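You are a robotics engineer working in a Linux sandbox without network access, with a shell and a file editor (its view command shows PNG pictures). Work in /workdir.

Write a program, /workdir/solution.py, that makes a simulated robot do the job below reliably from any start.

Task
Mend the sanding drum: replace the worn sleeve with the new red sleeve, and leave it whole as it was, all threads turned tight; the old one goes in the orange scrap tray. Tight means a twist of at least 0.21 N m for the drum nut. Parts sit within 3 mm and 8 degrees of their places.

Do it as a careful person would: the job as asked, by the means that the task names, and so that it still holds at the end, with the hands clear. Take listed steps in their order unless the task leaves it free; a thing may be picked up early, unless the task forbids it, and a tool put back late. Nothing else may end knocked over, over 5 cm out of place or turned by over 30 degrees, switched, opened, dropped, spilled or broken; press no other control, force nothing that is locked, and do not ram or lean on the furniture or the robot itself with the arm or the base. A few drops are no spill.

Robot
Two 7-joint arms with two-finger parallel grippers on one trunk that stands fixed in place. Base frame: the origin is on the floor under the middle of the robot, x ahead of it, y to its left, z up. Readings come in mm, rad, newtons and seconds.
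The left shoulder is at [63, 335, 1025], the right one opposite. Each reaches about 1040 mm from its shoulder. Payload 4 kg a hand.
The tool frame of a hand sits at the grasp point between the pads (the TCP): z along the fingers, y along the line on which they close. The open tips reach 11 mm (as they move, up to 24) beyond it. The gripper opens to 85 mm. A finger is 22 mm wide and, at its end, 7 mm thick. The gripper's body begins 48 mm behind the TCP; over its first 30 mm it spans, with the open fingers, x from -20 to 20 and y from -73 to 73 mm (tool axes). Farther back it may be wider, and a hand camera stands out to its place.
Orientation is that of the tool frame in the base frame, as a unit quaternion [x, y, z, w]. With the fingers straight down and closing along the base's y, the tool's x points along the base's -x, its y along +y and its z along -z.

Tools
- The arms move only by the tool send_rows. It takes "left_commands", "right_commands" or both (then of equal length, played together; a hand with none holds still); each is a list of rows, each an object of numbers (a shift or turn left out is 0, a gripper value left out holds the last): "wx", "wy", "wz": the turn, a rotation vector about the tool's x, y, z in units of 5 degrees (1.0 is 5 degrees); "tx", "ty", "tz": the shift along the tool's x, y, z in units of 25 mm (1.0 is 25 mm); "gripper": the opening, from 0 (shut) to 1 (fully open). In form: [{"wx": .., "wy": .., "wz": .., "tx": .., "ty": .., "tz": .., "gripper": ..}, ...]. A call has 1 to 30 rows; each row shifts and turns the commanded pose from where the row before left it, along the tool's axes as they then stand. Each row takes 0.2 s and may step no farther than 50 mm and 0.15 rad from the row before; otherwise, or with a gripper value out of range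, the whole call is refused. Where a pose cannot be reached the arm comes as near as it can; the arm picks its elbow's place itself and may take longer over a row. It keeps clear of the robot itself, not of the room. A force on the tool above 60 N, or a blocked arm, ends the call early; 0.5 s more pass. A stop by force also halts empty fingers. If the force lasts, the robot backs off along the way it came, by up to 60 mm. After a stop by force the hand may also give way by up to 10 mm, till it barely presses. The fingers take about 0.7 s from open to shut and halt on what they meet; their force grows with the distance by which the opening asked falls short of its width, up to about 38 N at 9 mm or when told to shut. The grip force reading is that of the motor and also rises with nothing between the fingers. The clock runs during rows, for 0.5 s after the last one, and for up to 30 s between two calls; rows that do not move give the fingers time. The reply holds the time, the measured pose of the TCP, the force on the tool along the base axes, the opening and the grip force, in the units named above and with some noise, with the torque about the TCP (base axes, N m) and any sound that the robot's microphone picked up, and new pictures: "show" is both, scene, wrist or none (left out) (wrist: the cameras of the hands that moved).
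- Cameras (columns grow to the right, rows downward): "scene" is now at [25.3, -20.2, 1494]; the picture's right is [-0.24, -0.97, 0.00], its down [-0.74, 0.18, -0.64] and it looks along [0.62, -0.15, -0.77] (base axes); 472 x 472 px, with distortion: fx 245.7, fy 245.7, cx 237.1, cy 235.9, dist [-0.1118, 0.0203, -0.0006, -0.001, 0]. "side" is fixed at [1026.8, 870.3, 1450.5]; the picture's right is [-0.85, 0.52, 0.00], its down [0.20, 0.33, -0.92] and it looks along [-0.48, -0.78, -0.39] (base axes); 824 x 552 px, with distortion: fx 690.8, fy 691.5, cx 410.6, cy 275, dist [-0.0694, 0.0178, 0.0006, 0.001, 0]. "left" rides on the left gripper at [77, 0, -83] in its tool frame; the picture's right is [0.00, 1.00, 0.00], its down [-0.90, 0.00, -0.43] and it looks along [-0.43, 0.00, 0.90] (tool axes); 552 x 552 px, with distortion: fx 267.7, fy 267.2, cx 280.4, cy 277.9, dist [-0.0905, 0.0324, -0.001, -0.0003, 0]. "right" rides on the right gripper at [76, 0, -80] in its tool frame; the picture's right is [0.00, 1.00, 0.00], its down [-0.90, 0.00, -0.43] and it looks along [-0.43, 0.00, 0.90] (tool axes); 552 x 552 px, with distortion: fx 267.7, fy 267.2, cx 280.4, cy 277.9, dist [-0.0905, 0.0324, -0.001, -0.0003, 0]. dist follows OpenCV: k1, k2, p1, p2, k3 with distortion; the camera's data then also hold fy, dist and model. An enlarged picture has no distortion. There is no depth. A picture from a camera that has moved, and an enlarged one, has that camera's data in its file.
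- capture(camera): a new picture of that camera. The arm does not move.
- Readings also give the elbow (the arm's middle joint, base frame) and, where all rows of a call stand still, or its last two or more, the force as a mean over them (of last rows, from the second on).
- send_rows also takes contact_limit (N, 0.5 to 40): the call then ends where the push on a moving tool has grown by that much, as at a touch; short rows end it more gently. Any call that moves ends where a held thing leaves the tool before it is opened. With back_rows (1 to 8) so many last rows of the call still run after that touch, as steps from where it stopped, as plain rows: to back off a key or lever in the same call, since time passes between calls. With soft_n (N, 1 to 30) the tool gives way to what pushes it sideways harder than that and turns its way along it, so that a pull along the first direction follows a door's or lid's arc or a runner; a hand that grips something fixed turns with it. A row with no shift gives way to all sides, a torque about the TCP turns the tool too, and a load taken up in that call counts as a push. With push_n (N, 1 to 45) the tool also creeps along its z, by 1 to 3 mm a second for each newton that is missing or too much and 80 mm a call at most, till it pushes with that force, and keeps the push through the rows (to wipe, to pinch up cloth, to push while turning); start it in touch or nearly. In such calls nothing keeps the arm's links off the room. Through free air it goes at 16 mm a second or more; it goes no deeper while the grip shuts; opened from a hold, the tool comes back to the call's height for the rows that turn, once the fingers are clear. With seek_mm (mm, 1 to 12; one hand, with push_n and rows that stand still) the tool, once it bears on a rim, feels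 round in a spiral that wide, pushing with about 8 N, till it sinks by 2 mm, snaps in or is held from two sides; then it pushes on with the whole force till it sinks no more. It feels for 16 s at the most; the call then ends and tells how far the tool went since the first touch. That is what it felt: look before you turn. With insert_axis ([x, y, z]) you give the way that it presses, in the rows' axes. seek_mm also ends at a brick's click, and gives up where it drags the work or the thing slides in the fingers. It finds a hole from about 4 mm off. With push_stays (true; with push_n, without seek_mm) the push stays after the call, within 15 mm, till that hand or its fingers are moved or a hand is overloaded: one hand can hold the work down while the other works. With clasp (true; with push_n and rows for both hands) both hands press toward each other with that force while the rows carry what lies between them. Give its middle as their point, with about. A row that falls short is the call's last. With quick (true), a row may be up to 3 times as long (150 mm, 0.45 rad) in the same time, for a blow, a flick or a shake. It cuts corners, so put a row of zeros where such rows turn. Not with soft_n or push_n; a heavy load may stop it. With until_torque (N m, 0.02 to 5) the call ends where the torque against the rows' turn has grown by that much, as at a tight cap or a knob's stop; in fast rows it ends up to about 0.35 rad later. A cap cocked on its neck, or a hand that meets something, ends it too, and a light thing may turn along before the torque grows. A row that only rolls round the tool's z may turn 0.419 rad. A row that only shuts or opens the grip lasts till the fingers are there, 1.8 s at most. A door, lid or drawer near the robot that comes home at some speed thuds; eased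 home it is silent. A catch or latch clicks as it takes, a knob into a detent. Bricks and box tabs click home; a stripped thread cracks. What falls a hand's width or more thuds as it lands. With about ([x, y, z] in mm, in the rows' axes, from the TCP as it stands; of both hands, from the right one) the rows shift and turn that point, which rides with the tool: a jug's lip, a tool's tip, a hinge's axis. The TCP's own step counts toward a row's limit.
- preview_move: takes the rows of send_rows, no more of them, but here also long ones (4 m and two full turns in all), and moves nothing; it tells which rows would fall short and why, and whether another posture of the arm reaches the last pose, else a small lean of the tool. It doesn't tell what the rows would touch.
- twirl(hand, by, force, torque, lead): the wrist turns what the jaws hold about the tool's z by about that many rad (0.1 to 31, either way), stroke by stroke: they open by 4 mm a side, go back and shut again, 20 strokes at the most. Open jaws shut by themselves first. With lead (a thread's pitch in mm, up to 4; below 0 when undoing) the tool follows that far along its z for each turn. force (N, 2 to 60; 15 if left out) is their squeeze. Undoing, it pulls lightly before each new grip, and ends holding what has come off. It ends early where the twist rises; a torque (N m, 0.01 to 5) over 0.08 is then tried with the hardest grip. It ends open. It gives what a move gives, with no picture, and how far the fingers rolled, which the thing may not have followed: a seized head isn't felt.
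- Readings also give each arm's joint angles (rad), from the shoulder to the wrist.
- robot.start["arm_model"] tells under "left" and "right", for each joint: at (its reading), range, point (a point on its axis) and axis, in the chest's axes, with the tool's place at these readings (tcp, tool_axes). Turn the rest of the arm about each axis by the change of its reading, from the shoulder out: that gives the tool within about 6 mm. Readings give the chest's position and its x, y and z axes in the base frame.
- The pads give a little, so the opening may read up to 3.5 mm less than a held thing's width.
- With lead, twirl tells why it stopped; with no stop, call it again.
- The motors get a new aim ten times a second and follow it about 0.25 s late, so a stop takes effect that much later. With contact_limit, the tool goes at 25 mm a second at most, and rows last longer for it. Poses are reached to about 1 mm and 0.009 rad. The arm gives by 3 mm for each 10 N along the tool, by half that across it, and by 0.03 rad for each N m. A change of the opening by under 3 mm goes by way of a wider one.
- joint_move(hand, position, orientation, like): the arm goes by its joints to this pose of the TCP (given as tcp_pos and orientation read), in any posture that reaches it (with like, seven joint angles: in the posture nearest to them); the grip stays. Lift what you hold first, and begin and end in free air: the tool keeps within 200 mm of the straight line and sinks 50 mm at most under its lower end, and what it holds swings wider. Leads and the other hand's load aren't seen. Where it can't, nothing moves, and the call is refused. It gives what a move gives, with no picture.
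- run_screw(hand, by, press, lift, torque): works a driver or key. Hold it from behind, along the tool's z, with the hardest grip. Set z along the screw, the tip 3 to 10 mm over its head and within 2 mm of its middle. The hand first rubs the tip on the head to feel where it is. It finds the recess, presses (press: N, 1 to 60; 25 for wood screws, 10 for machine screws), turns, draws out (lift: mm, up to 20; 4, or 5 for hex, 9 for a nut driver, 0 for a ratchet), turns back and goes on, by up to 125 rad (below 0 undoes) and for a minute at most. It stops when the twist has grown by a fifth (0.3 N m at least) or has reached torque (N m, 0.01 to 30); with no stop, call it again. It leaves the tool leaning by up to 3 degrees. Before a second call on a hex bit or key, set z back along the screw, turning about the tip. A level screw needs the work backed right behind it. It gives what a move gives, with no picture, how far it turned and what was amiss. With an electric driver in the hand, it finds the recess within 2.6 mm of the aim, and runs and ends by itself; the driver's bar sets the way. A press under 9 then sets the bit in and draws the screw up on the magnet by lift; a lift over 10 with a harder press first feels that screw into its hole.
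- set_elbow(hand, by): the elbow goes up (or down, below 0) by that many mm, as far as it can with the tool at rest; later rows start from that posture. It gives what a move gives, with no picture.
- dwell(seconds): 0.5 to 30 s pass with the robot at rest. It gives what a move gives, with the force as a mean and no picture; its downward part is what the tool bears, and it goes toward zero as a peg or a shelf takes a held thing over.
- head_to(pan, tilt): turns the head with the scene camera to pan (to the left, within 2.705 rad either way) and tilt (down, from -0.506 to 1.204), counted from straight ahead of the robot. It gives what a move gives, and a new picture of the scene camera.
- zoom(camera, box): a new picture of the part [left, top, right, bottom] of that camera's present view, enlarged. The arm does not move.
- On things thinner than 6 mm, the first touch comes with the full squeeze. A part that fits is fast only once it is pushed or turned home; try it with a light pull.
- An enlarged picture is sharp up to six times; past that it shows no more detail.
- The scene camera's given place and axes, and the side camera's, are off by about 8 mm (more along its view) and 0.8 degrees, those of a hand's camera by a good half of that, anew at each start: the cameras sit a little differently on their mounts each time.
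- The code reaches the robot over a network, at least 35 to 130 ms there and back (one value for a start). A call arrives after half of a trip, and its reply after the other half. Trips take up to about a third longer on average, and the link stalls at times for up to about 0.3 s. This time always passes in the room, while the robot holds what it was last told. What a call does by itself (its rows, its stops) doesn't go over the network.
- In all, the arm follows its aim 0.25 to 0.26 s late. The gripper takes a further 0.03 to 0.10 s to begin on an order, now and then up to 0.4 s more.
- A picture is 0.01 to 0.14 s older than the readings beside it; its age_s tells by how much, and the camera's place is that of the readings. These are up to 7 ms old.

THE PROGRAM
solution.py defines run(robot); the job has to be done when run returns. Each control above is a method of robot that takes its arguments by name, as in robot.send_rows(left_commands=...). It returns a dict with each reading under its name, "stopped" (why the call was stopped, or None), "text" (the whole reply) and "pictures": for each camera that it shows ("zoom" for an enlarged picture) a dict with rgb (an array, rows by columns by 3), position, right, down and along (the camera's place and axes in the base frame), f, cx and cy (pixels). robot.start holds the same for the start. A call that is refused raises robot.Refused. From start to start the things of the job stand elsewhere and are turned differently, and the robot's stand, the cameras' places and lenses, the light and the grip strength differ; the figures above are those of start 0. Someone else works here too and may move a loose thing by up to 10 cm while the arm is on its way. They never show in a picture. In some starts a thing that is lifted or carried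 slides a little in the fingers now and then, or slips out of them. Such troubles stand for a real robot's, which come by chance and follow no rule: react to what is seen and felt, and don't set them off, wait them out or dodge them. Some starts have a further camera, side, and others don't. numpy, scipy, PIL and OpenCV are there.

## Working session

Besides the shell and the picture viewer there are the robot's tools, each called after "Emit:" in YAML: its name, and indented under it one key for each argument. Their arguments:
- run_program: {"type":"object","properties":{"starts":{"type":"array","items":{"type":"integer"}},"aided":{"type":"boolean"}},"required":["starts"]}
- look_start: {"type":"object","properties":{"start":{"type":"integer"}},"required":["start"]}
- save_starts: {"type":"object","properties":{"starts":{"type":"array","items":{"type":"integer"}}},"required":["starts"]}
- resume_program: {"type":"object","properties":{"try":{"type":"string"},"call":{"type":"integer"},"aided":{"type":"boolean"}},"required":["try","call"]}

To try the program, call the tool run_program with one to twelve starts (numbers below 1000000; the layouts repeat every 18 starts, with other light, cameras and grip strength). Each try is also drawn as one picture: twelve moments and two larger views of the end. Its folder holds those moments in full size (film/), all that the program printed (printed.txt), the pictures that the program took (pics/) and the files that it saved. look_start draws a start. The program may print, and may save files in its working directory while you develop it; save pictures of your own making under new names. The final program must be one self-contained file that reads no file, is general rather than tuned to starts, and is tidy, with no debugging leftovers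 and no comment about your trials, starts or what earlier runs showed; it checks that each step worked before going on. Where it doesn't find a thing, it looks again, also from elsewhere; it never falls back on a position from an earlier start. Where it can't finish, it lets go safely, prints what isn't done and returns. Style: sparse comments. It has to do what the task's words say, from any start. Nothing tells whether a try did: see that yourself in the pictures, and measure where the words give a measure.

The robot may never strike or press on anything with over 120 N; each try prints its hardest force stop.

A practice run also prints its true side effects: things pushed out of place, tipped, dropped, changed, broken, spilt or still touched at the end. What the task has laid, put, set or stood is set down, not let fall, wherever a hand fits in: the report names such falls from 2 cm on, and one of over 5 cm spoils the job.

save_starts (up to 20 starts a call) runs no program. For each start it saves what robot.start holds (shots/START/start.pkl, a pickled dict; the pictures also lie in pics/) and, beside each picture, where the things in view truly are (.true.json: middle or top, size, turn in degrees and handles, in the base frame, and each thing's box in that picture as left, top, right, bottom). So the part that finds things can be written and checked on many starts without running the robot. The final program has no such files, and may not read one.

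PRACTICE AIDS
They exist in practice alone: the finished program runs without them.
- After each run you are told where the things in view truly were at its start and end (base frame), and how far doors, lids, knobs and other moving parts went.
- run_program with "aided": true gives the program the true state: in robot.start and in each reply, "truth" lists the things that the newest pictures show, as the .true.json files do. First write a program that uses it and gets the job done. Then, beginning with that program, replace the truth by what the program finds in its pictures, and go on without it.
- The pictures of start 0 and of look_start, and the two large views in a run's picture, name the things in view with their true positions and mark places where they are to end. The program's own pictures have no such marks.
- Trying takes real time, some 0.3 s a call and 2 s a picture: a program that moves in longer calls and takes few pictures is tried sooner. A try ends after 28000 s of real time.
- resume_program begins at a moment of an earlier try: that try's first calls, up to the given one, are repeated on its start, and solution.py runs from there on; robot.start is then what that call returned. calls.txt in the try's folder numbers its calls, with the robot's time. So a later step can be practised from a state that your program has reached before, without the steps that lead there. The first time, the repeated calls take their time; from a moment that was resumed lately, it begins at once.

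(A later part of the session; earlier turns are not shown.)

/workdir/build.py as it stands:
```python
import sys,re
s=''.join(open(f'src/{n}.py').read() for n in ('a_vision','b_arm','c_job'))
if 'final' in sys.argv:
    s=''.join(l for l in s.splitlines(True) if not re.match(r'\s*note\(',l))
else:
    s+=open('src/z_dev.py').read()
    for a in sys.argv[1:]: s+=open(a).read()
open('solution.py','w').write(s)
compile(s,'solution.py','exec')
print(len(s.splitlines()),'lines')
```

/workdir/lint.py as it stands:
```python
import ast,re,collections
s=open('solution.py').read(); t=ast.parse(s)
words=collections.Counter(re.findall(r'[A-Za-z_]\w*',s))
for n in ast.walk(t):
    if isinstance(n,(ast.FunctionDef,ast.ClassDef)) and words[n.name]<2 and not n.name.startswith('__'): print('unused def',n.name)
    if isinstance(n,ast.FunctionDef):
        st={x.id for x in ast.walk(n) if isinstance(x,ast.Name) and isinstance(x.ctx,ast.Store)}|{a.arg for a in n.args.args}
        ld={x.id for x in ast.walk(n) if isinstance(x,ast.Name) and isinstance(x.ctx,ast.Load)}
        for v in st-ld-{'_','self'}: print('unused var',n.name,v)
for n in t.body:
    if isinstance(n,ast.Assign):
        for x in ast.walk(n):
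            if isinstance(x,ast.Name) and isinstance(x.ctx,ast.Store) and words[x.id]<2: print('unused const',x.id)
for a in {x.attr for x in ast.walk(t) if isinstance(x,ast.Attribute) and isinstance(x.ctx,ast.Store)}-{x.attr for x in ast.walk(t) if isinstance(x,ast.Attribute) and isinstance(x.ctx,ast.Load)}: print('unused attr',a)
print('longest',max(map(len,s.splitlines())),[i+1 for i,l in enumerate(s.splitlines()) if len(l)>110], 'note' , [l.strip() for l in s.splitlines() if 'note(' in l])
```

```bash
cd /workdir && ls && python build.py final && python lint.py; wc -l solution.py && sed -n 1,420p solution.py
```

```text
build.py
ctx.py
ed.py
keep
keep_022.py
lib0.py
lib1.py
lint.py
mont.py
off.py
pics
pm.py
pv.py
runs
seg.py
shots
slides.py
solution.py
src
start0
summ.py
t.png
t1.py
t10.py
t11.py
t12.py
t2.py
t3.py
t4.py
t5.py
t6.py
t7.py
t8.py
t9.py
truth.py
v
x_askew.py
x_askew_lib.py
x_bare.py
x_drop.py
x_ease.py
x_heavy.py
x_prof.py
x_t.py
x_tight.py
x_tight2.py
1390 lines
unused var free_spot row
longest 111 [1012] note ['def note(self, view, point):', 'eye.note(view, top)']
1390 solution.py
"""Replace the worn sleeve of the sanding drum with the new red one.

Lengths are in mm, in the base frame. A part's place is the middle of its top face.
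"""
from contextlib import suppress
from dataclasses import dataclass, replace
from itertools import islice

import cv2
import numpy as np
from scipy.optimize import least_squares
from scipy.spatial.transform import Rotation

UP = np.array([0.0, 0.0, 1.0])
GOOD = 0.7  # share of a thing's outline that must fit the picture


@dataclass(frozen=True)
class Part:
    name: str
    width: float
    height: float
    depth: float  # of the finger tips under its top
    seat: float  # of its foot over the board, on the drum
    entry: float  # over the board, where its bore meets the arbor
    rims: tuple  # radius, height, half of the visible arc in degrees (below 0: the far side)
    colour: tuple = None  # from hue, to hue, least saturation
    good: float = GOOD

    def drop(self, axis):
        """How far its lowest point lies under its centre."""
        sine = np.hypot(axis[..., 0], axis[..., 1])
        return self.width / 2 * sine + self.height / 2 * np.abs(axis[..., 2])


# Heights over the board.
TABLE, TRAY_FLOOR, TRAY_RIM, BLOCK, CORE, STUD, DRUM = -11.0, 4.0, 28.0, 30.0, 98.0, 119.2, 121.0
TRAY_SIDE, BLOCK_SIDE, PITCH, THREAD = 110.0, 74.0, 1.25, 7.4
TIGHT = 0.21
BLUISH = (180, 245, 0.15)

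SLEEVE_RIMS = ((25.3, 0, 180), (22.6, 0, 180), (25.5, -25.7, 50))
NUT = Part("drum nut", 30, 14, 11.3, 107, STUD, ((14.6, -0.3, 180), (5.0, 0, 180)), (20, 155, 0.1))
PLATE = Part("pressure plate", 52, 8, 6.5, 99, STUD, ((25.8, -0.3, 180), (5.0, 0, 180)))
YELLOW = Part("yellow sleeve", 51, 26, 11, 73, CORE, SLEEVE_RIMS, (33, 105, 0.22))
RING = Part("parting ring", 54, 8, 6.8, 65, CORE, ((26.8, 0, 180), (22.7, 0, 180)), (207, 250, 0.52))
WORN = Part("worn sleeve", 51, 26, 11, 39, CORE, SLEEVE_RIMS)
RED = Part("red sleeve", 51, 26, 11, 39, CORE, SLEEVE_RIMS, (-60, 18, 0.11))
NUT_ON_DRUM = NUT.rims + ((2.9, -1.7, 180),)
DRUM_TOP = NUT_ON_DRUM + ((25.8, -14.3, 130),)
STUD_TIP = ((2.9, 0, 180), (3.9, -1.0, -80))


class Trouble(Exception):
    """A step did not work."""


def on_arbor(part):
    """The part with only those arcs of its rims that the core leaves in sight; they must fit well."""
    if part.seat + part.height > CORE:
        return part
    arcs = tuple((radius, z, min(arc, 80)) for radius, z, arc in part.rims)
    return replace(part, rims=arcs, good=0.9 if part is RING else GOOD)


def turn(vector):
    return Rotation.from_rotvec(vector).as_matrix()


def unit(vectors):
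    return vectors / np.maximum(np.linalg.norm(vectors, axis=-1, keepdims=True), 1e-9)


def at(point, z):
    return np.array([point[0], point[1], z], float)


def gap(a, b):
    return np.linalg.norm((a - b)[..., :2], axis=-1)


def wrapped(angle):
    return (angle + np.pi) % (2 * np.pi) - np.pi


def circle(centre, radius, count=24):
    angles = np.arange(count) * 2 * np.pi / count
    return centre + radius * np.stack([np.cos(angles), np.sin(angles), 0 * angles], -1)


class View:
    """A picture with its camera; mount and bias correct the camera's given place and axes."""

    def __init__(self, picture, mount=np.zeros(6), bias=np.zeros(3)):
        self.picture, self.rgb = picture, picture["rgb"]
        axes = np.column_stack([picture[k] for k in ("right", "down", "along")])
        self.place = np.asarray(picture["position"], float) - bias + axes @ mount[:3]
        self.axes = axes @ turn(mount[3:])
        self.f = np.array([picture["f"], picture.get("fy", picture["f"])])
        self.middle = np.array([picture["cx"], picture["cy"]])
        self.dist = np.asarray(picture.get("dist", np.zeros(5)), float)
        self.tone = cv2.GaussianBlur(np.sqrt(self.rgb.astype(np.float32) + 4), (0, 0), 0.8)
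        self.hidden = np.zeros(self.rgb.shape[:2], np.float32)

    def pixel(self, points):
        q = (np.asarray(points) - self.place) @ self.axes
        depth = np.maximum(q[..., 2], 1e-3)
        x, y = q[..., 0] / depth, q[..., 1] / depth
        r2 = np.minimum(x * x + y * y, 4.0)
        k1, k2, p1, p2, k3 = self.dist
        k = 1 + r2 * (k1 + r2 * (k2 + r2 * k3))
        x, y = (x * k + 2 * p1 * x * y + p2 * (r2 + 2 * x * x),
                y * k + 2 * p2 * x * y + p1 * (r2 + 2 * y * y))
        return np.stack([x, y], -1) * self.f + self.middle

    def ray(self, pixel):
        raw = (np.asarray(pixel, float) - self.middle) / self.f
        x, y = cv2.undistortPoints(raw.reshape(1, 1, 2), np.eye(3), self.dist).ravel()
        return unit(self.axes @ [x, y, 1.0])

    def on_level(self, point, z):
        """Where the line of sight through point meets the level z."""
        return self.place + (point - self.place) * (z - self.place[2]) / (point[2] - self.place[2])

    def scale(self, point):
        return self.f[0] / max((point - self.place) @ self.axes[:, 2], 20.0)

    def sample(self, image, pixels):
        pixels = np.clip(pixels, -9, 9999).astype(np.float32)
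        if pixels.ndim == 2:
            return self.sample(image, pixels[None])[0]
        return cv2.remap(image, pixels[..., 0], pixels[..., 1], cv2.INTER_LINEAR,
                         borderMode=cv2.BORDER_REPLICATE)

    def hide(self, points):
        hull = cv2.convexHull(np.clip(self.pixel(points), -9999, 9999).astype(np.int32))
        cv2.fillConvexPoly(self.hidden, hull, 1.0)

    def shows(self, pixels):
        inside = np.all((pixels > 2) & (pixels < np.array(self.rgb.shape[1::-1]) - 3), axis=-1)
        return inside & (self.sample(self.hidden, pixels) < 0.5)

    def colours(self, points):
        return self.sample(self.rgb, self.pixel(points))


def has_colour(rgb, colour):
    flat = cv2.cvtColor(np.float32(rgb).reshape(-1, 1, 3) / 255, cv2.COLOR_RGB2HSV)
    hue, saturation, value = np.moveaxis(flat.reshape(np.shape(rgb)), -1, 0)
    return ((hue - colour[0]) % 360 <= colour[1] - colour[0]) & (saturation > colour[2]) & (value > 0.1)


def level_grid(centre, half, step):
    ticks = np.arange(-round(half / step), round(half / step) + 1) * step
    x, y = np.meshgrid(ticks, ticks, indexing="ij")
    return np.stack([x, y, 0 * x], -1) + centre


def level_slopes(view, middle, half, step):
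    """The picture laid on middle's level: the points, their slopes as complex numbers, and which show."""
    grid = level_grid(middle, half, step)
    pixels = view.pixel(grid)
    gx, gy = np.gradient(cv2.GaussianBlur(view.sample(view.tone, pixels), (0, 0), 0.9), axis=(0, 1))
    return grid, gx + 1j * gy, view.shows(pixels)


def rim_points(rims, top, eye, axis=UP):
    """Points on the visible arcs of coaxial rims, and their outward directions."""
    near = unit((eye - top) - axis * ((eye - top) @ axis) + 1e-6)
    across = np.cross(axis, near)
    points, outward = [], []
    for radius, height, arc in rims:
        count = int(np.clip(radius * abs(arc) / 45, abs(arc) / 6, 96))
        angles = np.radians(arc) * ((np.arange(count) + 0.5) * 2 / count - 1) + np.pi * (arc < 0)
        ways = np.outer(np.cos(angles), near) + np.outer(np.sin(angles), across)
        points.append(top + axis * height + ways * radius)
        outward.append(ways)
    return np.concatenate(points), np.concatenate(outward)


def spot_rims(view, rims, guess, half, count=1):
    """The places on guess's level, up to half away, where the rims match the edges best."""
    step = max(0.3, 1.0 / view.scale(guess), half / 260)
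    margin = max(r[0] for r in rims) * 1.15 + max(abs(r[1]) for r in rims) + 3
    grid, slopes, shown = level_slopes(view, guess, half + margin, step)
    edges = (slopes ** 2).sum(-1) * shown / ((np.abs(slopes) ** 2).sum(-1) + 0.012)

    points, outward = rim_points(rims, guess, view.place)
    shrink = (view.place[2] - guess[2]) / (view.place[2] - points[:, 2:])
    offsets = (view.place + (points - view.place) * shrink - guess)[:, :2]
    n = int(margin / step)
    cells = tuple(np.clip(np.round(offsets / step).astype(int) + n, 0, 2 * n).T)
    score = 0
    for take in (np.real, np.imag):
        kernel = np.zeros((2 * n + 1, 2 * n + 1), np.float32)
        np.add.at(kernel, cells, take((outward @ [1, 1j, 0]) ** 2) / len(points))
        score = score + cv2.filter2D(np.float32(take(edges)), -1, kernel, borderType=cv2.BORDER_CONSTANT)
    score[np.abs(grid - guess).max(-1) > half] = -1
    found = []
    for _ in range(count):
        cell = np.unravel_index(score.argmax(), score.shape)
        found.append((float(score[cell]), grid[cell].copy()))
        cv2.circle(score, (int(cell[1]), int(cell[0])), int(6 / step) + 1, -1, -1)
    return found


def best(candidates):
    return max(candidates, key=lambda candidate: candidate[0])


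@dataclass
class Fit:
    top: np.ndarray
    match: float


def edges_near(view, points, tangents, window):
    """The nearest strong edge across each rim point: its pixel, direction and weight."""
    pixels = view.pixel(points)
    tangent = view.pixel(points + 0.1 * tangents) - pixels
    tangent /= np.linalg.norm(tangent, axis=1, keepdims=True) + 1e-9
    normal = tangent[:, ::-1] * [1, -1]
    steps = np.arange(-np.ceil(window) - 2, np.ceil(window) + 2.1, 0.5)
    line = pixels[:, None] + steps[None, :, None] * normal[:, None]
    profile = sum(view.sample(view.tone, line + s * tangent[:, None]) for s in (-1.5, 0, 1.5)) / 3
    slope = np.linalg.norm(profile[:, 3:] - profile[:, :-3], axis=-1) / 1.5
    steps = steps[1:-4] + 0.75
    left, mid, right = slope[:, :-2], slope[:, 1:-1], slope[:, 2:]
    merit = np.sqrt(mid) * (mid >= left) * (mid >= right) * np.exp(-(steps / window) ** 2)
    peak = (np.arange(len(points)), merit.argmax(1))
    bend = np.minimum(left[peak] - 2 * mid[peak] + right[peak], -1e-6)
    shift = steps[peak[1]] + np.clip(0.25 * (left[peak] - right[peak]) / bend, -0.5, 0.5)
    weight = mid[peak] ** 2 / (mid[peak] ** 2 + 0.005) * (merit[peak] > 0) * view.shows(pixels)
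    return pixels + shift[:, None] * normal, normal, weight


def fit_rims(view, rims, top, free=2, windows=(1.6, 1.0, 0.6, 0.5)):
    """Refine a part's place on its edges: on its level (free = 2), or its height too (3)."""
    scale, ways = view.scale(top), np.eye(3)[:free]
    for window in windows:
        points, outward = rim_points(rims, top, view.place)
        pixels, normal, weight = edges_near(view, points, np.cross(UP, outward), max(window * scale, 1.2))

        def miss(shift):
            return ((view.pixel(points + shift @ ways) - pixels) * normal).sum(1) / scale

        solved = least_squares(lambda shift: np.r_[miss(shift) * weight, 0.02 * shift], np.zeros(free),
                               loss="cauchy", f_scale=max(window / 3, 0.4 / scale), max_nfev=12).x
        close = np.abs(miss(solved)) < max(0.45, 0.9 / scale)
        top = top + solved @ ways
    return Fit(top, float(np.mean(close * weight)))


def outline(part):
    """Points and tangents of the edges that an eye sees; x lies across the view, z along the axis."""
    (outer, *_), (inner, *_) = part.rims[:2]
    ring, half = circle(np.zeros(3), 1, 16), UP * part.height / 2
    sides = [side * outer + k * half for side in ring[::8] for k in (-0.6, 0, 0.6)]
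    points = [*ring * outer + half, *ring * inner + half, *ring[1:8] * outer - half, *sides]
    return np.array(points), np.r_[np.cross(UP, [*ring, *ring, *ring[1:8]]), [UP] * 6]


def pose_scores(maps, part, poses):
    """How well the edges fit each pose. The worse of two directions counts, so that a line is no match."""
    points, tangents = outline(part)
    total = 0
    for eye, grid, edges in maps:
        corner, sight = grid[0, 0], eye - poses[:, :3]
        facing = unit(poses[:, 3:]) * np.sign((poses[:, 3:] * sight).sum(1, keepdims=True))
        across = unit(np.cross(sight, facing))
        frames = np.stack([across, np.cross(facing, across), facing], 1)
        rays, ways = points @ frames - sight[:, None], tangents @ frames
        rays /= -rays[..., 2:]
        cells = (eye + rays * (eye[2] - corner[2]) - corner) / (grid[1, 0, 0] - corner[0])
        cells = np.clip(cells + 0.5, 0, len(grid) - 1).astype(int)
        ways = ((ways + rays * ways[..., 2:]) @ [1, 1j, 0]) ** 2 + 1e-9
        fits = -(edges[cells[..., 0], cells[..., 1]] * ways.conj()).real / np.abs(ways)
        along = (ways * np.exp(-1j * np.angle(ways[:, 4:5]))).real
        total += np.array([np.average(fits, 1, np.abs(ways) + k * along) for k in (-1, 1)])
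    return total.min(0) / len(maps)


def spot_poses(views, part, centres, step, allowed):
    """The part's likeliest poses at any tilt, by hill climbing from centres: score, centre and axis."""
    maps, random = [], np.random.default_rng(0)
    for view in views:
        grid, slopes, shown = level_slopes(view, centres.mean(0), np.ptp(centres[:, 0]) / 2 + 60, step)
        edges = (slopes ** 2).sum(-1) * shown
        maps.append((view.place, grid, edges / (cv2.dilate(np.abs(edges), np.ones((5, 5))) + 0.012)))

    def rate(poses):
        scores = np.full(len(poses), -1.0)
        valid = np.flatnonzero(allowed(poses[:, :3], unit(poses[:, 3:])))
        for some in np.array_split(valid, len(valid) // 2000 + 1):
            scores[some] = pose_scores(maps, part, poses[some])
        return scores

    poses = np.c_[centres, unit(random.normal(size=centres.shape)) * part.width / 2]
    scores = rate(poses)
    for keep, jitter in ((600, 2), (300, 1.5), (150, 1.5), (80, 1), (60, 0.7), (60, 0.5), (60, 0.3)):
        trials = poses[np.argsort(-scores)[:keep], None] + np.zeros((30, 6))
        trials[:, 1:] += random.normal(0, jitter, trials[:, 1:].shape)
        scores = rate(trials.reshape(-1, 6)).reshape(keep, -1)
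        poses, scores = trials[np.arange(keep), scores.argmax(1)], scores.max(1)
    found = []
    for k in np.argsort(-scores):
        if all(gap(poses[k, :3], other) > 15 for _, other, _ in found):
            found.append((scores[k], poses[k, :3], unit(poses[k, 3:]) * np.sign(poses[k, 5])))
    return found


def scatter(middle, half, count):
    return middle + np.random.default_rng(1).uniform(-1, 1, (count, 3)) * half


def looks_like(view, part, top, axis=UP):
    middle = (part.rims[0][0] + part.rims[1][0]) / 2
    face = view.colours(rim_points([(middle, 0, part.rims[0][2])], top, view.place, axis)[0])
    if part.colour:
        glare = (part is NUT) & (face.max(-1) > 235)
        return np.mean(has_colour(face, part.colour) | glare) > 0.5
    return all(np.mean(has_colour(face, (*other.colour[:2], 0.6))) < 0.5 for other in (YELLOW, RING))


def band_shows(view, part, drum, saturation):
    """The share of the part's colour on the near side of its place on the drum."""
    band = rim_points([(part.width / 2, part.seat + part.height / 2, 45)], drum, view.place)[0]
    return np.mean(has_colour(view.colours(band), (*part.colour[:2], saturation)))


def spot_drum(view):
    """The top of the whole drum in a wide view, told by its rims and its coloured bands."""
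    found = []
    ahead = view.place + view.ray(view.middle - [0, 60])
    for drop in np.geomspace(130, 520, 30):
        middle = view.on_level(ahead, view.place[2] - drop)
        for score, top in spot_rims(view, DRUM_TOP, middle, drop, 3):
            bands = [band_shows(view, part, top - UP * DRUM, 0.4) for part in (YELLOW, RING)]
            if score > 0.4 and bands[0] > 0.4:
                found.append((score + 0.1 * sum(bands), top))
    return best(found)[1] if found else None


def square(centre, side, angle, count=9):
    edge = np.array([[side / 2, t, 0] for t in np.linspace(-side / 2, side / 2, count)[1:]])
    return centre + np.concatenate([edge @ turn(UP * (angle + k * np.pi / 2)).T for k in range(4)])


def spot_tray(view, guess, half):
    """A score, the middle of the tray's rim and its turn: a square much redder than what lies around."""
    step = 2.0
    grid = level_grid(guess, half + TRAY_SIDE, step)
    pixels = view.pixel(grid)
    rgb = np.float32(view.sample(view.rgb, pixels)) + 20
    shown = np.float32(view.shows(pixels))
    casts = np.float32([-0.15, -0.02, 0.11, 0.24])  # from cool light to warm
    warm = shown[..., None] * np.clip((np.log(rgb[..., :1] / rgb[..., 1:2]) - casts) * 5, 0, 1)
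    cells = level_grid(np.zeros(3), 0.85 * TRAY_SIDE, step)

    def mean(band, least):
        kernel = np.float32(band / band.sum())
        share = np.maximum(cv2.filter2D(shown, -1, kernel), least)
        return cv2.filter2D(warm, -1, kernel) / share[..., None]

    found = []
    for angle in np.radians(np.arange(0, 90, 5)):
        out = np.abs(cells @ turn(UP * angle)).max(-1) - TRAY_SIDE / 2
        score = (mean((out > -18) & (out < 0), 0.6) - mean((out > 1) & (out < 12), 0.3)).max(-1)
        cell = np.unravel_index(score.argmax(), score.shape)
        found.append((score[cell], grid[cell].copy(), angle))
    return best(found)


def board_turn(view, drum):
    """The direction of the straight edges around the drum, but for quarter turns."""
    _, slopes, shown = level_slopes(view, drum, 110, 1.5)
    edges = (slopes ** 2).sum(-1) * shown
    return np.angle(np.sum((edges / (np.abs(edges) + 0.1)) ** 2)) / 4


def bare_board(view, drum):
    """Points on the board's level, and how far around each of them the bare board shows."""
    step = 2.0
    grid = level_grid(drum, 230, step)
    pixels = view.pixel(grid)
    rgb = cv2.GaussianBlur(np.float32(view.sample(view.rgb, pixels)), (0, 0), 1.0)
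    bluish = view.shows(pixels) & has_colour(rgb, BLUISH)
    near = np.linalg.norm(grid - drum, axis=-1) < 140
    if not (bluish & near).any():
        return grid, np.zeros(bluish.shape)
    shade = np.log(rgb + 4) - np.log(np.median(rgb[bluish & near], axis=0) + 4)
    alike = (np.abs(shade[..., 1:] - shade[..., :1]) < [0.25, 0.42]).all(-1) & (shade[..., 0] < 0.6)
    even = cv2.morphologyEx(shade.mean(-1), cv2.MORPH_GRADIENT, np.ones((3, 3))) < 0.25
    bare = cv2.morphologyEx(np.uint8(bluish & alike & even), cv2.MORPH_CLOSE, np.ones((2, 2)))
    patches = cv2.connectedComponents(bare)[1]
    bare = np.pad(bare * np.isin(patches, patches[near]), 1)
    return grid, step * cv2.distanceTransform(bare, cv2.DIST_L2, 5)[1:-1, 1:-1]


ROOMY_POSTURE = [0.5, 0.6, -0.2, 0.7, 0.1, 1.9, 2.5]
SHORT = "the arm fell short"


def tip_reach(width):
    """How far the finger tips stand beyond the TCP at this opening."""
    return np.sqrt(57.5 ** 2 - (width / 2 - 5.5) ** 2) - 33.3


def hand_axes(yaw, lean=np.zeros(3)):
    return turn(lean) @ turn(UP * yaw) @ np.diag([-1.0, 1.0, -1.0])


def hand_boxes(width):
    """The hand as boxes: from x, to x, half span in y, height of the underside over the TCP."""
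    return ((-12, 12, width / 2 + 8, -tip_reach(width) - 3), (-18, 18, width / 2 + 20, -2),
            (-21, 21, width / 2 + 32, 14), (-46, 46, 50, 74), (40, 104, 26, 58))


def grip_place(part, top, axis, axes):
    """The TCP's place for a grip: deeper on a tilted part, and with the tips clear of its floor."""
```

```bash
cd /workdir && sed -n 420,900p solution.py
```

```text
    """The TCP's place for a grip: deeper on a tilted part, and with the tips clear of its floor."""
    deep = part.depth - part.height / 2
    deep += (7 - deep) * np.hypot(axis[0], axis[1])
    deep = min(deep, (part.drop(axis) - 1.2 - 11 * abs(axes[2, 0])) / -axes[2, 2])
    return top - axis * part.height / 2 + axes[:, 2] * (deep - tip_reach(part.width))


class Arm:
    """One arm, with its commanded pose kept as place, yaw and lean."""

    def __init__(self, robot, side):
        self.robot, self.side, self.reply = robot, side, robot.start
        model = robot.start["arm_model"][side]
        joints, tcp = np.array(model["point"]), np.array(model["tcp"])
        self.shoulder = robot.start["chest position"] + joints[1] @ robot.start["chest axes"]
        self.span = np.linalg.norm(np.diff(joints[1::2], axis=0), axis=1).sum() - 9
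        self.length = np.linalg.norm(tcp - joints[5])
        self.wrist_sign = -np.sign(np.dot(model["axis"][6], tcp - joints[6]))
        self.wrist_limit = model["range"][6][1]
        self.yaw = 0.0
        self.take_over()

    def read(self, name):
        return np.array(self.reply[f"{self.side}_{name}"], float)

    @property
    def place(self):
        return self.read("tcp_pos")

    @property
    def axes(self):
        return Rotation.from_quat(self.read("orientation")).as_matrix()

    def measured_turn(self):
        z = self.axes[:, 2]
        lean = unit(np.cross(-UP, z)) * np.arctan2(np.hypot(*z[:2]), -z[2])
        y = turn(-lean) @ self.axes[:, 1]
        return self.yaw + wrapped(np.arctan2(-y[0], y[1]) - self.yaw), lean

    def take_over(self):
        self.aim, (self.yaw, self.lean) = self.place, self.measured_turn()

    def yaw_range(self, margin):
        middle = self.yaw - self.wrist_sign * self.read("joint angles")[6]
        return middle - self.wrist_limit + margin, middle + self.wrist_limit - margin

    def stretch(self, point, lean=np.zeros(3)):
        """How far the wrist would lie beyond the arm's reach."""
        wrist = point + turn(lean) @ UP * self.length
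        return np.linalg.norm(wrist - self.shoulder, axis=-1) - self.span

    def lean_to_reach(self, point):
        way = unit(np.cross(at(point - self.shoulder, 0), UP))
        leans = (way * angle for angle in np.arange(0, 0.7, 0.005))
        return next((lean for lean in leans if self.stretch(point, lean) <= 0), way * 0.7)

    def cramped(self):
        angles = self.read("joint angles")
        return angles[1] < 0 or np.abs(angles[[0, 2, 4]]).max() > 2.6

    def unwind(self, point):
        """Go to point by the joints, into a posture that leaves them room."""
        upright = Rotation.from_matrix(hand_axes(0.0)).as_quat().tolist()
        with suppress(self.robot.Refused):
            self.reply = self.robot.joint_move(hand=self.side, position=point.tolist(),
                                               orientation=upright, like=ROOMY_POSTURE)
        self.take_over()

    def send(self, rows, **options):
        self.reply = self.robot.send_rows(**{f"{self.side}_commands": rows}, **options)
        return self.reply["stopped"]

    def go(self, point, yaw=None, lean=None, step=35, spin=0.14, pivot=np.zeros(3), width=None,
           rest=0, **options):
        """Move the TCP to point, turning about pivot (tool frame). Tells why it stopped early."""
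        point = np.array(point, float)
        yaw = self.yaw if yaw is None else yaw
        lean = self.lean_to_reach(point) if lean is None else lean
        start, yaw0, lean0 = self.aim, self.yaw, self.lean
        angle = abs(yaw - yaw0) + np.linalg.norm(lean - lean0)
        count = int(max(1, np.ceil(np.linalg.norm(point - start) / step), np.ceil(angle / spin)))
        ends = start + hand_axes(yaw0, lean0) @ pivot, point + hand_axes(yaw, lean) @ pivot
        poses = []
        for t in np.linspace(0, 1, count + 1):
            turns = yaw0 + t * (yaw - yaw0), lean0 + t * (lean - lean0)
            poses.append((ends[0] + t * (ends[1] - ends[0]) - hand_axes(*turns) @ pivot, *turns))
        rows = [self.row(a, b, width) for a, b in zip(poses, poses[1:])] + [{}] * rest
        for first in range(0, len(rows), 30):
            stopped = self.send(rows[first:first + 30], **options)
            self.aim, self.yaw, self.lean = poses[min(first + 30, count)]
            if stopped:
                self.catch_up(poses[first:first + 31] or poses[-1:])
                return stopped
        off = Rotation.from_matrix(self.axes.T @ hand_axes(yaw, lean)).magnitude()
        if np.linalg.norm(self.place - point) > 6 or off > 0.04:
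            self.take_over()
            return SHORT
        return None

    def row(self, a, b, width):
        axes = hand_axes(*a[1:])
        shift = axes.T @ (b[0] - a[0]) / 25
        spin = Rotation.from_matrix(axes.T @ hand_axes(*b[1:])).as_rotvec(degrees=True) / 5
        row = dict(zip(("tx", "ty", "tz", "wx", "wy", "wz"), np.round([*shift, *spin], 6).tolist()))
        if width is not None:
            row["gripper"] = float(np.clip(width / 85, 0, 1))
        return row

    def catch_up(self, poses):
        """After a stop the commanded pose lies on the path, as far along as the tool got."""
        path = np.array([np.r_[place, yaw, lean] for place, yaw, lean in poses])
        ticks = np.linspace(0, len(path) - 1, 2000)
        path = np.stack([np.interp(ticks, np.arange(len(path)), c) for c in path.T], -1)
        self.yaw = path[0, 3]
        yaw, _ = self.measured_turn()
        off = np.linalg.norm(path[:, :3] - self.place, axis=1) + 100 * np.abs(wrapped(path[:, 3] - yaw))
        pose = path[off.argmin()]
        self.aim, self.yaw, self.lean = pose[:3], pose[3], pose[4:]
        if off.min() > 5:
            self.take_over()

    def shift(self, by, **options):
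        return self.go(self.aim + by, lean=self.lean, **options)

    def roll(self, yaw, rise=0.0, pivot=np.zeros(3), spin=0.41, **options):
        swing = (hand_axes(self.yaw, self.lean) - hand_axes(yaw, self.lean)) @ pivot
        return self.go(self.aim + swing + UP * rise, yaw, self.lean, spin=spin, pivot=pivot, **options)

    def fingers(self, width):
        self.send([{"gripper": float(np.clip(width / 85, 0, 1))}])
        for _ in range(3):
            if self.read("grip_force") > 15 if width == 0 else abs(self.read("width") - width) < 3:
                break
            self.send([{}])

    def home_in(self, point, tolerance, tries=3, **options):
        """Work off the arm's own error by its readings."""
        for _ in range(tries):
            error = point - self.place
            if np.linalg.norm(error) < tolerance or np.linalg.norm(error) > 8:
                break
            self.shift(error, **options)

    def load(self):
        """The downward force on the resting tool."""
        self.reply = self.robot.dwell(seconds=1.5)
        return -self.read("ft_force")[2]

    def holds(self, part):
        return abs(self.read("width") - part.width + 1) < 4 and self.read("grip_force") > 8


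class Eye:
    """The hand's camera, calibrated on the drum."""

    def __init__(self, arm):
        self.arm, self.mount, self.bias = arm, np.zeros(6), np.zeros(3)
        self.first = arm.robot.start["pictures"][arm.side]
        given = View(self.first)
        self.offset = arm.axes.T @ (given.place - arm.place)
        self.turned = arm.axes.T @ given.axes
        self.sightings = []

    def view(self, picture, held=None):
        view = View(picture, self.mount, self.bias)
        given = View(picture, bias=self.bias)
        axes = given.axes @ self.turned.T
        width = float(self.arm.read("width"))
        tips = tip_reach(width) + 2
        outlines = [[(x, y, z) for x in (-21, 21) for y in (-76, 76) for z in (-50, -75)]]
        for sign in (-1, 1):
            finger = ((13, -1, tips), (13, 9, tips), (19, 22, tips - 30), (13, -1, -42), (21, 38, -42))
            outlines.append([(side * x, sign * (width / 2 + y), z)
                             for x, y, z in finger for side in (-1, 1)])
        if held is not None:
            outlines.append(np.concatenate([circle(UP * (tip_reach(width) - held.depth + z),
                                                   held.width / 2 + 4) for z in (-2, held.height + 6)]))
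        for outline in outlines:
            view.hide(given.place + (np.array(outline) - self.offset) @ axes.T)
        return view

    def wide(self, held=None):
        return self.view(self.arm.robot.capture(camera=self.arm.side)["pictures"][self.arm.side], held)

    def close(self, point, half, held=None):
        axes = self.arm.axes @ self.turned
        whole = View(dict(self.first, position=self.arm.place + self.arm.axes @ self.offset,
                          right=axes[:, 0], down=axes[:, 1], along=axes[:, 2]), self.mount)
        size = np.array(whole.rgb.shape[1::-1])
        half = np.clip(half * whole.scale(point), size[0] / 12, size.min() / 2 - 1)
        middle = np.clip(whole.pixel(point), half, size - half)
        box = [int(round(v)) for v in (*(middle - half), *(middle + half))]
        return self.view(self.arm.robot.zoom(camera=self.arm.side, box=box)["pictures"]["zoom"], held)

    def note(self, view, point):
        self.sightings.append((View(view.picture), view.axes.T @ (point - view.place),
                               self.arm.place, self.arm.axes))

    def calibrate(self, point, height=None):
        """Solve for the mount and for the one point seen in all sightings; also gives the misfit."""
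        rows = [np.hstack([axes, np.eye(3)]) for *_, axes in self.sightings] + [0.2 * np.eye(6)[3:]]
        gaps = [given.place - place for given, _, place, _ in self.sightings] + [np.zeros(3)]
        solved = np.linalg.lstsq(np.vstack(rows), np.concatenate(gaps), rcond=None)[0]
        self.offset, self.bias = solved[:3], solved[3:]
        self.turned = Rotation.from_matrix(
            [axes.T @ given.axes for given, *_, axes in self.sightings]).mean().as_matrix()

        def misses(v):
            out = []
            for given, seen, *_ in self.sightings:
                miss = turn(-v[3:6]) @ (given.axes.T @ (v[6:] - given.place + self.bias) - v[:3]) - seen
                along = miss @ unit(seen)
                out += [*(miss - along * unit(seen)) / 0.2, along / (0.012 * np.linalg.norm(seen))]
            return np.r_[out, v[:3] / 5, v[3:6] / 0.009, 0 if height is None else (v[8] - height) / 0.2]

        result = least_squares(misses, np.r_[self.mount, point], loss="soft_l1", f_scale=1.5,
                               x_scale=[1, 1, 1, 0.01, 0.01, 0.01, 1, 1, 1])
        self.mount = result.x[:6]
        return result.x[6:], 0.2 * np.linalg.norm(result.fun[:-7].reshape(-1, 4)[:, :3], axis=1)


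CRUISE = DRUM + 50  # of the TCP, so that the hand and its load pass over the drum
CLEAR = BLOCK + 8  # of the finger tips or a part's foot, over everything but the drum
WHOLE = [RED, RING, YELLOW, PLATE, NUT]
SWINGS = (0, -2.1, -4.2)  # of the hand, for views from all around
HEAVY = 2.2  # N: more than any one part weighs, less than the drum, which stands loose in its socket
ARBOR_PLAY = 0.23  # a turn back by this much centres the arbor in its socket and leaves the nut as it is


class Job:
    def __init__(self, robot):
        self.robot, self.arm = robot, Arm(robot, "right")
        self.eye = Eye(self.arm)
        self.stack, self.loose, self.yaws, self.bumps = [WORN] + WHOLE[1:], {}, {}, []
        self.drum = self.tray = self.held = self.lost = self.grip_centre = self.grip_axis = None
        self.work_yaw = self.block_turn = self.nut_rise = 0.0
        self.tight = self.whole = False

    # Moving

    def level(self, height):
        return self.drum[2] + height

    def stack_height(self):
        return max([RED.seat] + [part.seat + part.height for part in self.stack])

    def check_grip(self):
        if self.held and not self.arm.holds(self.held):
            self.lost, self.held = self.held, None
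            raise Trouble(f"the {self.lost.name} left the fingers")

    def move(self, point, yaw=None, **options):
        for _ in range(3):
            stopped = self.arm.go(point, yaw, **{"step": 20 if self.held else 35, **options})
            self.check_grip()
            if stopped != SHORT or np.linalg.norm(self.arm.read("ft_force")) > 5:
                break
        if stopped:
            raise Trouble(f"a move ended early: {stopped}")

    def lower(self, point, **options):
        self.move(point, step=5, contact_limit=6, **options)

    def feel(self, point, step, limit=3):
        """Move toward point and tell whether something was met."""
        stopped = self.arm.go(point, lean=self.arm.lean, step=step, contact_limit=limit)
        self.check_grip()
        return stopped is not None

    def height_over(self, point):
        return max(CRUISE, point[2] - self.level(0) + 55)

    def rise(self):
        if self.arm.aim[2] < self.level(CRUISE) - 1:
            self.move(at(self.arm.aim, self.level(CRUISE)))

    def travel(self, point, yaw=None, height=CRUISE, **options):
        self.rise()
        yaw = self.yaws_near(self.arm.yaw, point)[0] if yaw is None else yaw
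        self.move(at(point, self.level(height)), yaw, rest=1, **options)

    def unwind(self):
        arm = self.arm
        if self.drum is not None:
            arm.go(at(arm.aim, self.level(CRUISE + 100)), step=20)
        if self.drum is None or arm.place[2] > self.level(CRUISE + 70):
            arm.unwind(at((450, -100), arm.place[2]))
        self.check_grip()

    def yaws_near(self, yaw, point):
        """The yaws that the wrist allows over point, the nearest to yaw first."""
        swing = np.diff([np.arctan2(*(p - self.arm.shoulder)[1::-1]) for p in (self.arm.aim, point)])[0]
        low, high = self.arm.yaw_range(0.3)
        yaws = low + (yaw - low + np.radians(np.arange(0, 360, 15))) % (2 * np.pi)
        yaws = yaws[(yaws > low + max(swing, 0)) & (yaws < high + min(swing, 0))]
        return yaws[np.argsort(np.abs(wrapped(yaws - yaw)) + 0.001 * np.abs(yaws - self.arm.yaw))]

    def obstacles(self, but):
        """Points on the upper edges of what stands on the board."""
        rims = (28, BLOCK + 25), (28, self.stack_height()), (23, CORE), (5, DRUM)
        found = [circle(self.drum + UP * height, radius) for radius, height in rims]
        found += [circle(top, part.width / 2) for part, top in self.loose.items() if part is not but]
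        found += [square(self.drum + UP * BLOCK, BLOCK_SIDE, self.block_turn)]
        found += [square(self.tray[0], side, self.tray[1]) for side in (TRAY_SIDE - 8, TRAY_SIDE + 2)]
        return np.concatenate(found)

    def room(self, part, places, axes):
        """The least gap between the open hand and what stands around, with the TCP at each of places."""
        x, y, z = np.moveaxis((self.obstacles(part) - places[..., None, :]) @ axes, -1, 0)
        gaps = [np.max([x0 - x, x - x1, np.abs(y) - half, 4 * (underside + z)], 0)
                for x0, x1, half, underside in hand_boxes(part.width + 14)]
        between = (np.abs(y) < part.width / 2 - 2) & (z > -40)
        return np.where(between, 99, np.min(gaps, 0)).min(-1)

    def righting(self, yaw):
        """A small lean that brings the held part nearer to level."""
        tilt = np.cross(hand_axes(yaw) @ self.grip_axis, UP) if self.held else np.zeros(3)
        return unit(tilt) * min(np.linalg.norm(tilt), 0.25) * (np.linalg.norm(tilt) > 0.04)

    def best_grip(self, part, top, axis=UP, leans=6):
        """A yaw that spans the part's level width, and a lean about the jaws' line that makes room."""
        wish = np.arctan2(axis[1], axis[0]) if axis[2] < 0.99 else self.yaws.get(part, self.work_yaw)
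        yaws, over, found = self.yaws_near(wish, top), at(top, self.level(CRUISE)), []
        reach = self.arm.lean_to_reach(over)
        for yaw in yaws:
            jaws = hand_axes(yaw)[:, 1]
            bumps = sum(gap(top, place) < 8 and abs(jaws @ way) > 0.95 for place, way in self.bumps)
            for angle in 0.1 * np.arange(-leans, leans + 1):
                if angle and self.arm.stretch(over, reach + jaws * angle) > 0:
                    continue
                axes = hand_axes(yaw, reach + jaws * angle)
                room = self.room(part, grip_place(part, top, axis, axes), axes)
                askew = np.arccos(min(abs(axes[:, 2] @ axis), 1)) + 8 * max(abs(jaws @ axis) - 0.1, 0)
                merit = 20 * min(room, 2) + min(room, 14) - 120 * askew - 30 * bumps - abs(yaw - yaws[0])
                found.append((merit, yaw, jaws * angle))
        return best(found)[1:]

    # Looking

    def sight(self, rims, guess, half):
        view = self.eye.close(guess, half + 1.25 * max(rim[0] for rim in rims), self.held)
        return view, fit_rims(view, rims, spot_rims(view, rims, guess, half)[0][1])

    def range_drum(self, guess, half, spread):
        """The drum's top in a close view, its range taken from its size."""
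        view = self.eye.close(guess, half + 34)
        tops = (view.place + (guess - view.place) * k for k in np.arange(1 - spread, 1 + spread, 0.025))
        top = best(spot_rims(view, DRUM_TOP, top, half)[0] for top in tops)[1]
        return view, fit_rims(view, DRUM_TOP, top, free=3)

    def find_drum(self):
        height = self.arm.aim[2]
        for place in ((500, -50), (500, -330), (420, 120), (330, -50), (650, -200), (600, 50)):
            stand = at(place, height)
            self.move(stand, self.yaws_near(0.0, stand)[0], rest=1)
            top = spot_drum(self.eye.wide())
            if top is not None:
                _, fit = self.range_drum(top, 20, 0.22)
                if fit.match > GOOD:
                    return fit.top
        raise Trouble("the drum was not found")

    def measure_drum(self):
        """Calibrate the camera by views of the drum from all sides, and feel its height."""
        arm, eye = self.arm, self.eye
        top, eye.sightings = self.find_drum(), []
        self.move(top + UP * 110, self.yaws_near(0.0, top)[0])
        poses = [(0, 100), (38, 55), (0, 45)]
        for yaw in np.linspace(*sorted(arm.yaw_range(0.6), key=lambda end: abs(end - arm.yaw)), 3):
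            arm.roll(yaw)
            for aside, height in poses:
                self.move(top + UP * height - hand_axes(yaw)[:, 0] * aside, rest=1)
                view, fit = self.range_drum(top, 16, 0.1)
                if fit.match > GOOD:
                    top = fit.top
                    eye.note(view, top)
            poses.reverse()
        felt = False
        if len(eye.sightings) >= 6:
            top, misfit = eye.calibrate(top)
            self.move(top + UP * (tip_reach(0) + 32), width=0, rest=3)
            felt = self.feel(top + UP * (tip_reach(0) - 30), 1.5)
        if felt:
            top, misfit = eye.calibrate(top, arm.place[2] - tip_reach(0) + 0.4)
        self.move(at(arm.aim, top[2] + 60))
        arm.fingers(85)
        if not felt or np.median(misfit) > 1:
            self.move(arm.aim + UP * 120, self.yaws_near(0.0, top)[0])
            raise Trouble("the drum could not be measured")
        self.drum = top - UP * DRUM
        self.work_yaw = self.yaws_near(0.0, self.drum)[0]

    def arbor_rims(self):
        if not self.stack:
            return STUD_TIP + ((27, RED.seat - STUD, 90),)
        part = self.stack[-1]
        top = part.seat + part.height
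        if part is NUT:
            return (*((r, z + top + self.nut_rise - STUD, arc) for r, z, arc in NUT.rims),
                    (PLATE.rims[0][0], NUT.seat - STUD, 130))
        return STUD_TIP + tuple((r, top - STUD, arc) for r, _, arc in on_arbor(part).rims[:2])

    def find_arbor(self, aside, yaw=None):
        """Stand beside the arbor, aside mm behind it in the tool's x, and measure its axis."""
        rims = self.arbor_rims()
        yaw = self.yaws_near(self.work_yaw, self.drum)[0] if yaw is None else yaw
        tip = self.drum + UP * STUD
        for attempt in range(4):
            self.travel(tip - hand_axes(yaw)[:, 0] * aside, yaw)
            view, fit = self.sight(rims, tip, 10)
            if NUT not in self.stack and fit.match > 0.55:
                fit = fit_rims(view, STUD_TIP, spot_rims(view, STUD_TIP, fit.top, 2.5)[0][1],
                               windows=(0.8, 0.5, 0.4))
            if fit.match > 0.6:
                self.drum = fit.top - UP * STUD
                return
            yaw = self.yaws_near(self.work_yaw - 0.8 * (attempt + 1), tip)[0]
            self.travel(tip, yaw, CRUISE + 60)
            score, seen = spot_rims(self.eye.wide(self.held), rims, tip, 130)[0]
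            tip = seen if score > 0.5 else self.drum + UP * STUD
        raise Trouble("the arbor was not found")

    def outlooks(self, point):
        """Wide views of the place around point, one after another from new stands."""
        for swing, aside in [(swing, 0) for swing in SWINGS] + [(k, 130) for k in (0, -3.1, -1.6, -4.7)]:
            yaw = self.yaws_near(swing, point)[0]
            stand = at(point + hand_axes(yaw)[:, 0] * aside, self.level(CRUISE + 80))
            while self.arm.stretch(stand) > 0:
                stand += 5 * unit(self.arm.shoulder - stand)
            self.rise()
            self.arm.go(stand, yaw, rest=1)
            self.check_grip()
            yield self.eye.wide(self.held)

    def in_tray(self, point):
        middle, angle = self.tray
        return np.abs((point - middle) @ turn(UP * angle))[:2].max() < TRAY_SIDE / 2

    def floors(self, point):
        return (TRAY_FLOOR,) if self.in_tray(point) else (0.0, TABLE)

    def sight_part(self, part, guess, half, floors=None):
        """The part's top, if it lies near guess. Its size tells on which of the floors it lies."""
        view, found = self.eye.close(guess, half + 0.65 * part.width, self.held), []
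        for floor in floors or self.floors(guess):
            top = view.on_level(guess, self.level(floor + part.height))
            fit = fit_rims(view, part.rims, spot_rims(view, part.rims, top, half)[0][1])
            off = abs(fit_rims(view, part.rims, fit.top, free=3, windows=(1.0, 0.6)).top[2] - top[2])
            if fit.match > part.good and (floors or off < 7) and looks_like(view, part, fit.top):
                found.append((fit.match - 0.02 * off, fit.top))
        return best(found)[1] if found else None

    def follow(self, part, half):
        """Look at a loose part again."""
        top = self.sight_part(part, self.loose.pop(part), half)
        if top is None:
            self.lost = part
            raise Trouble(f"the {part.name} is not where it was")
        self.loose[part] = top
        return top

    def search(self, part):
        """Tell whether the part is found lying flat on the board, on the table or in the tray."""
        self.loose.pop(part, None)
        around = self.drum - [40, 0, 0]
        for view in self.outlooks(around):
            found = []
            for floor in (0, TABLE, TRAY_FLOOR):
                middle = at(around, self.level(floor + part.height))
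                found += [(score, top) for score, top in spot_rims(view, part.rims, middle, 280, 30)
                          if score > 0.4 and looks_like(view, part, top) and gap(top, self.drum) > 40
                          and floor in self.floors(top)
                          and all(gap(top, place) > 15 for place in self.loose.values())]
            for _, top in sorted(found, key=lambda candidate: -candidate[0])[:4]:
                top = self.sight_part(part, top, 12)
                if top is not None:
                    self.loose[part] = top
                    return True
        return False

    def poses(self, part, views, centres, step):
```

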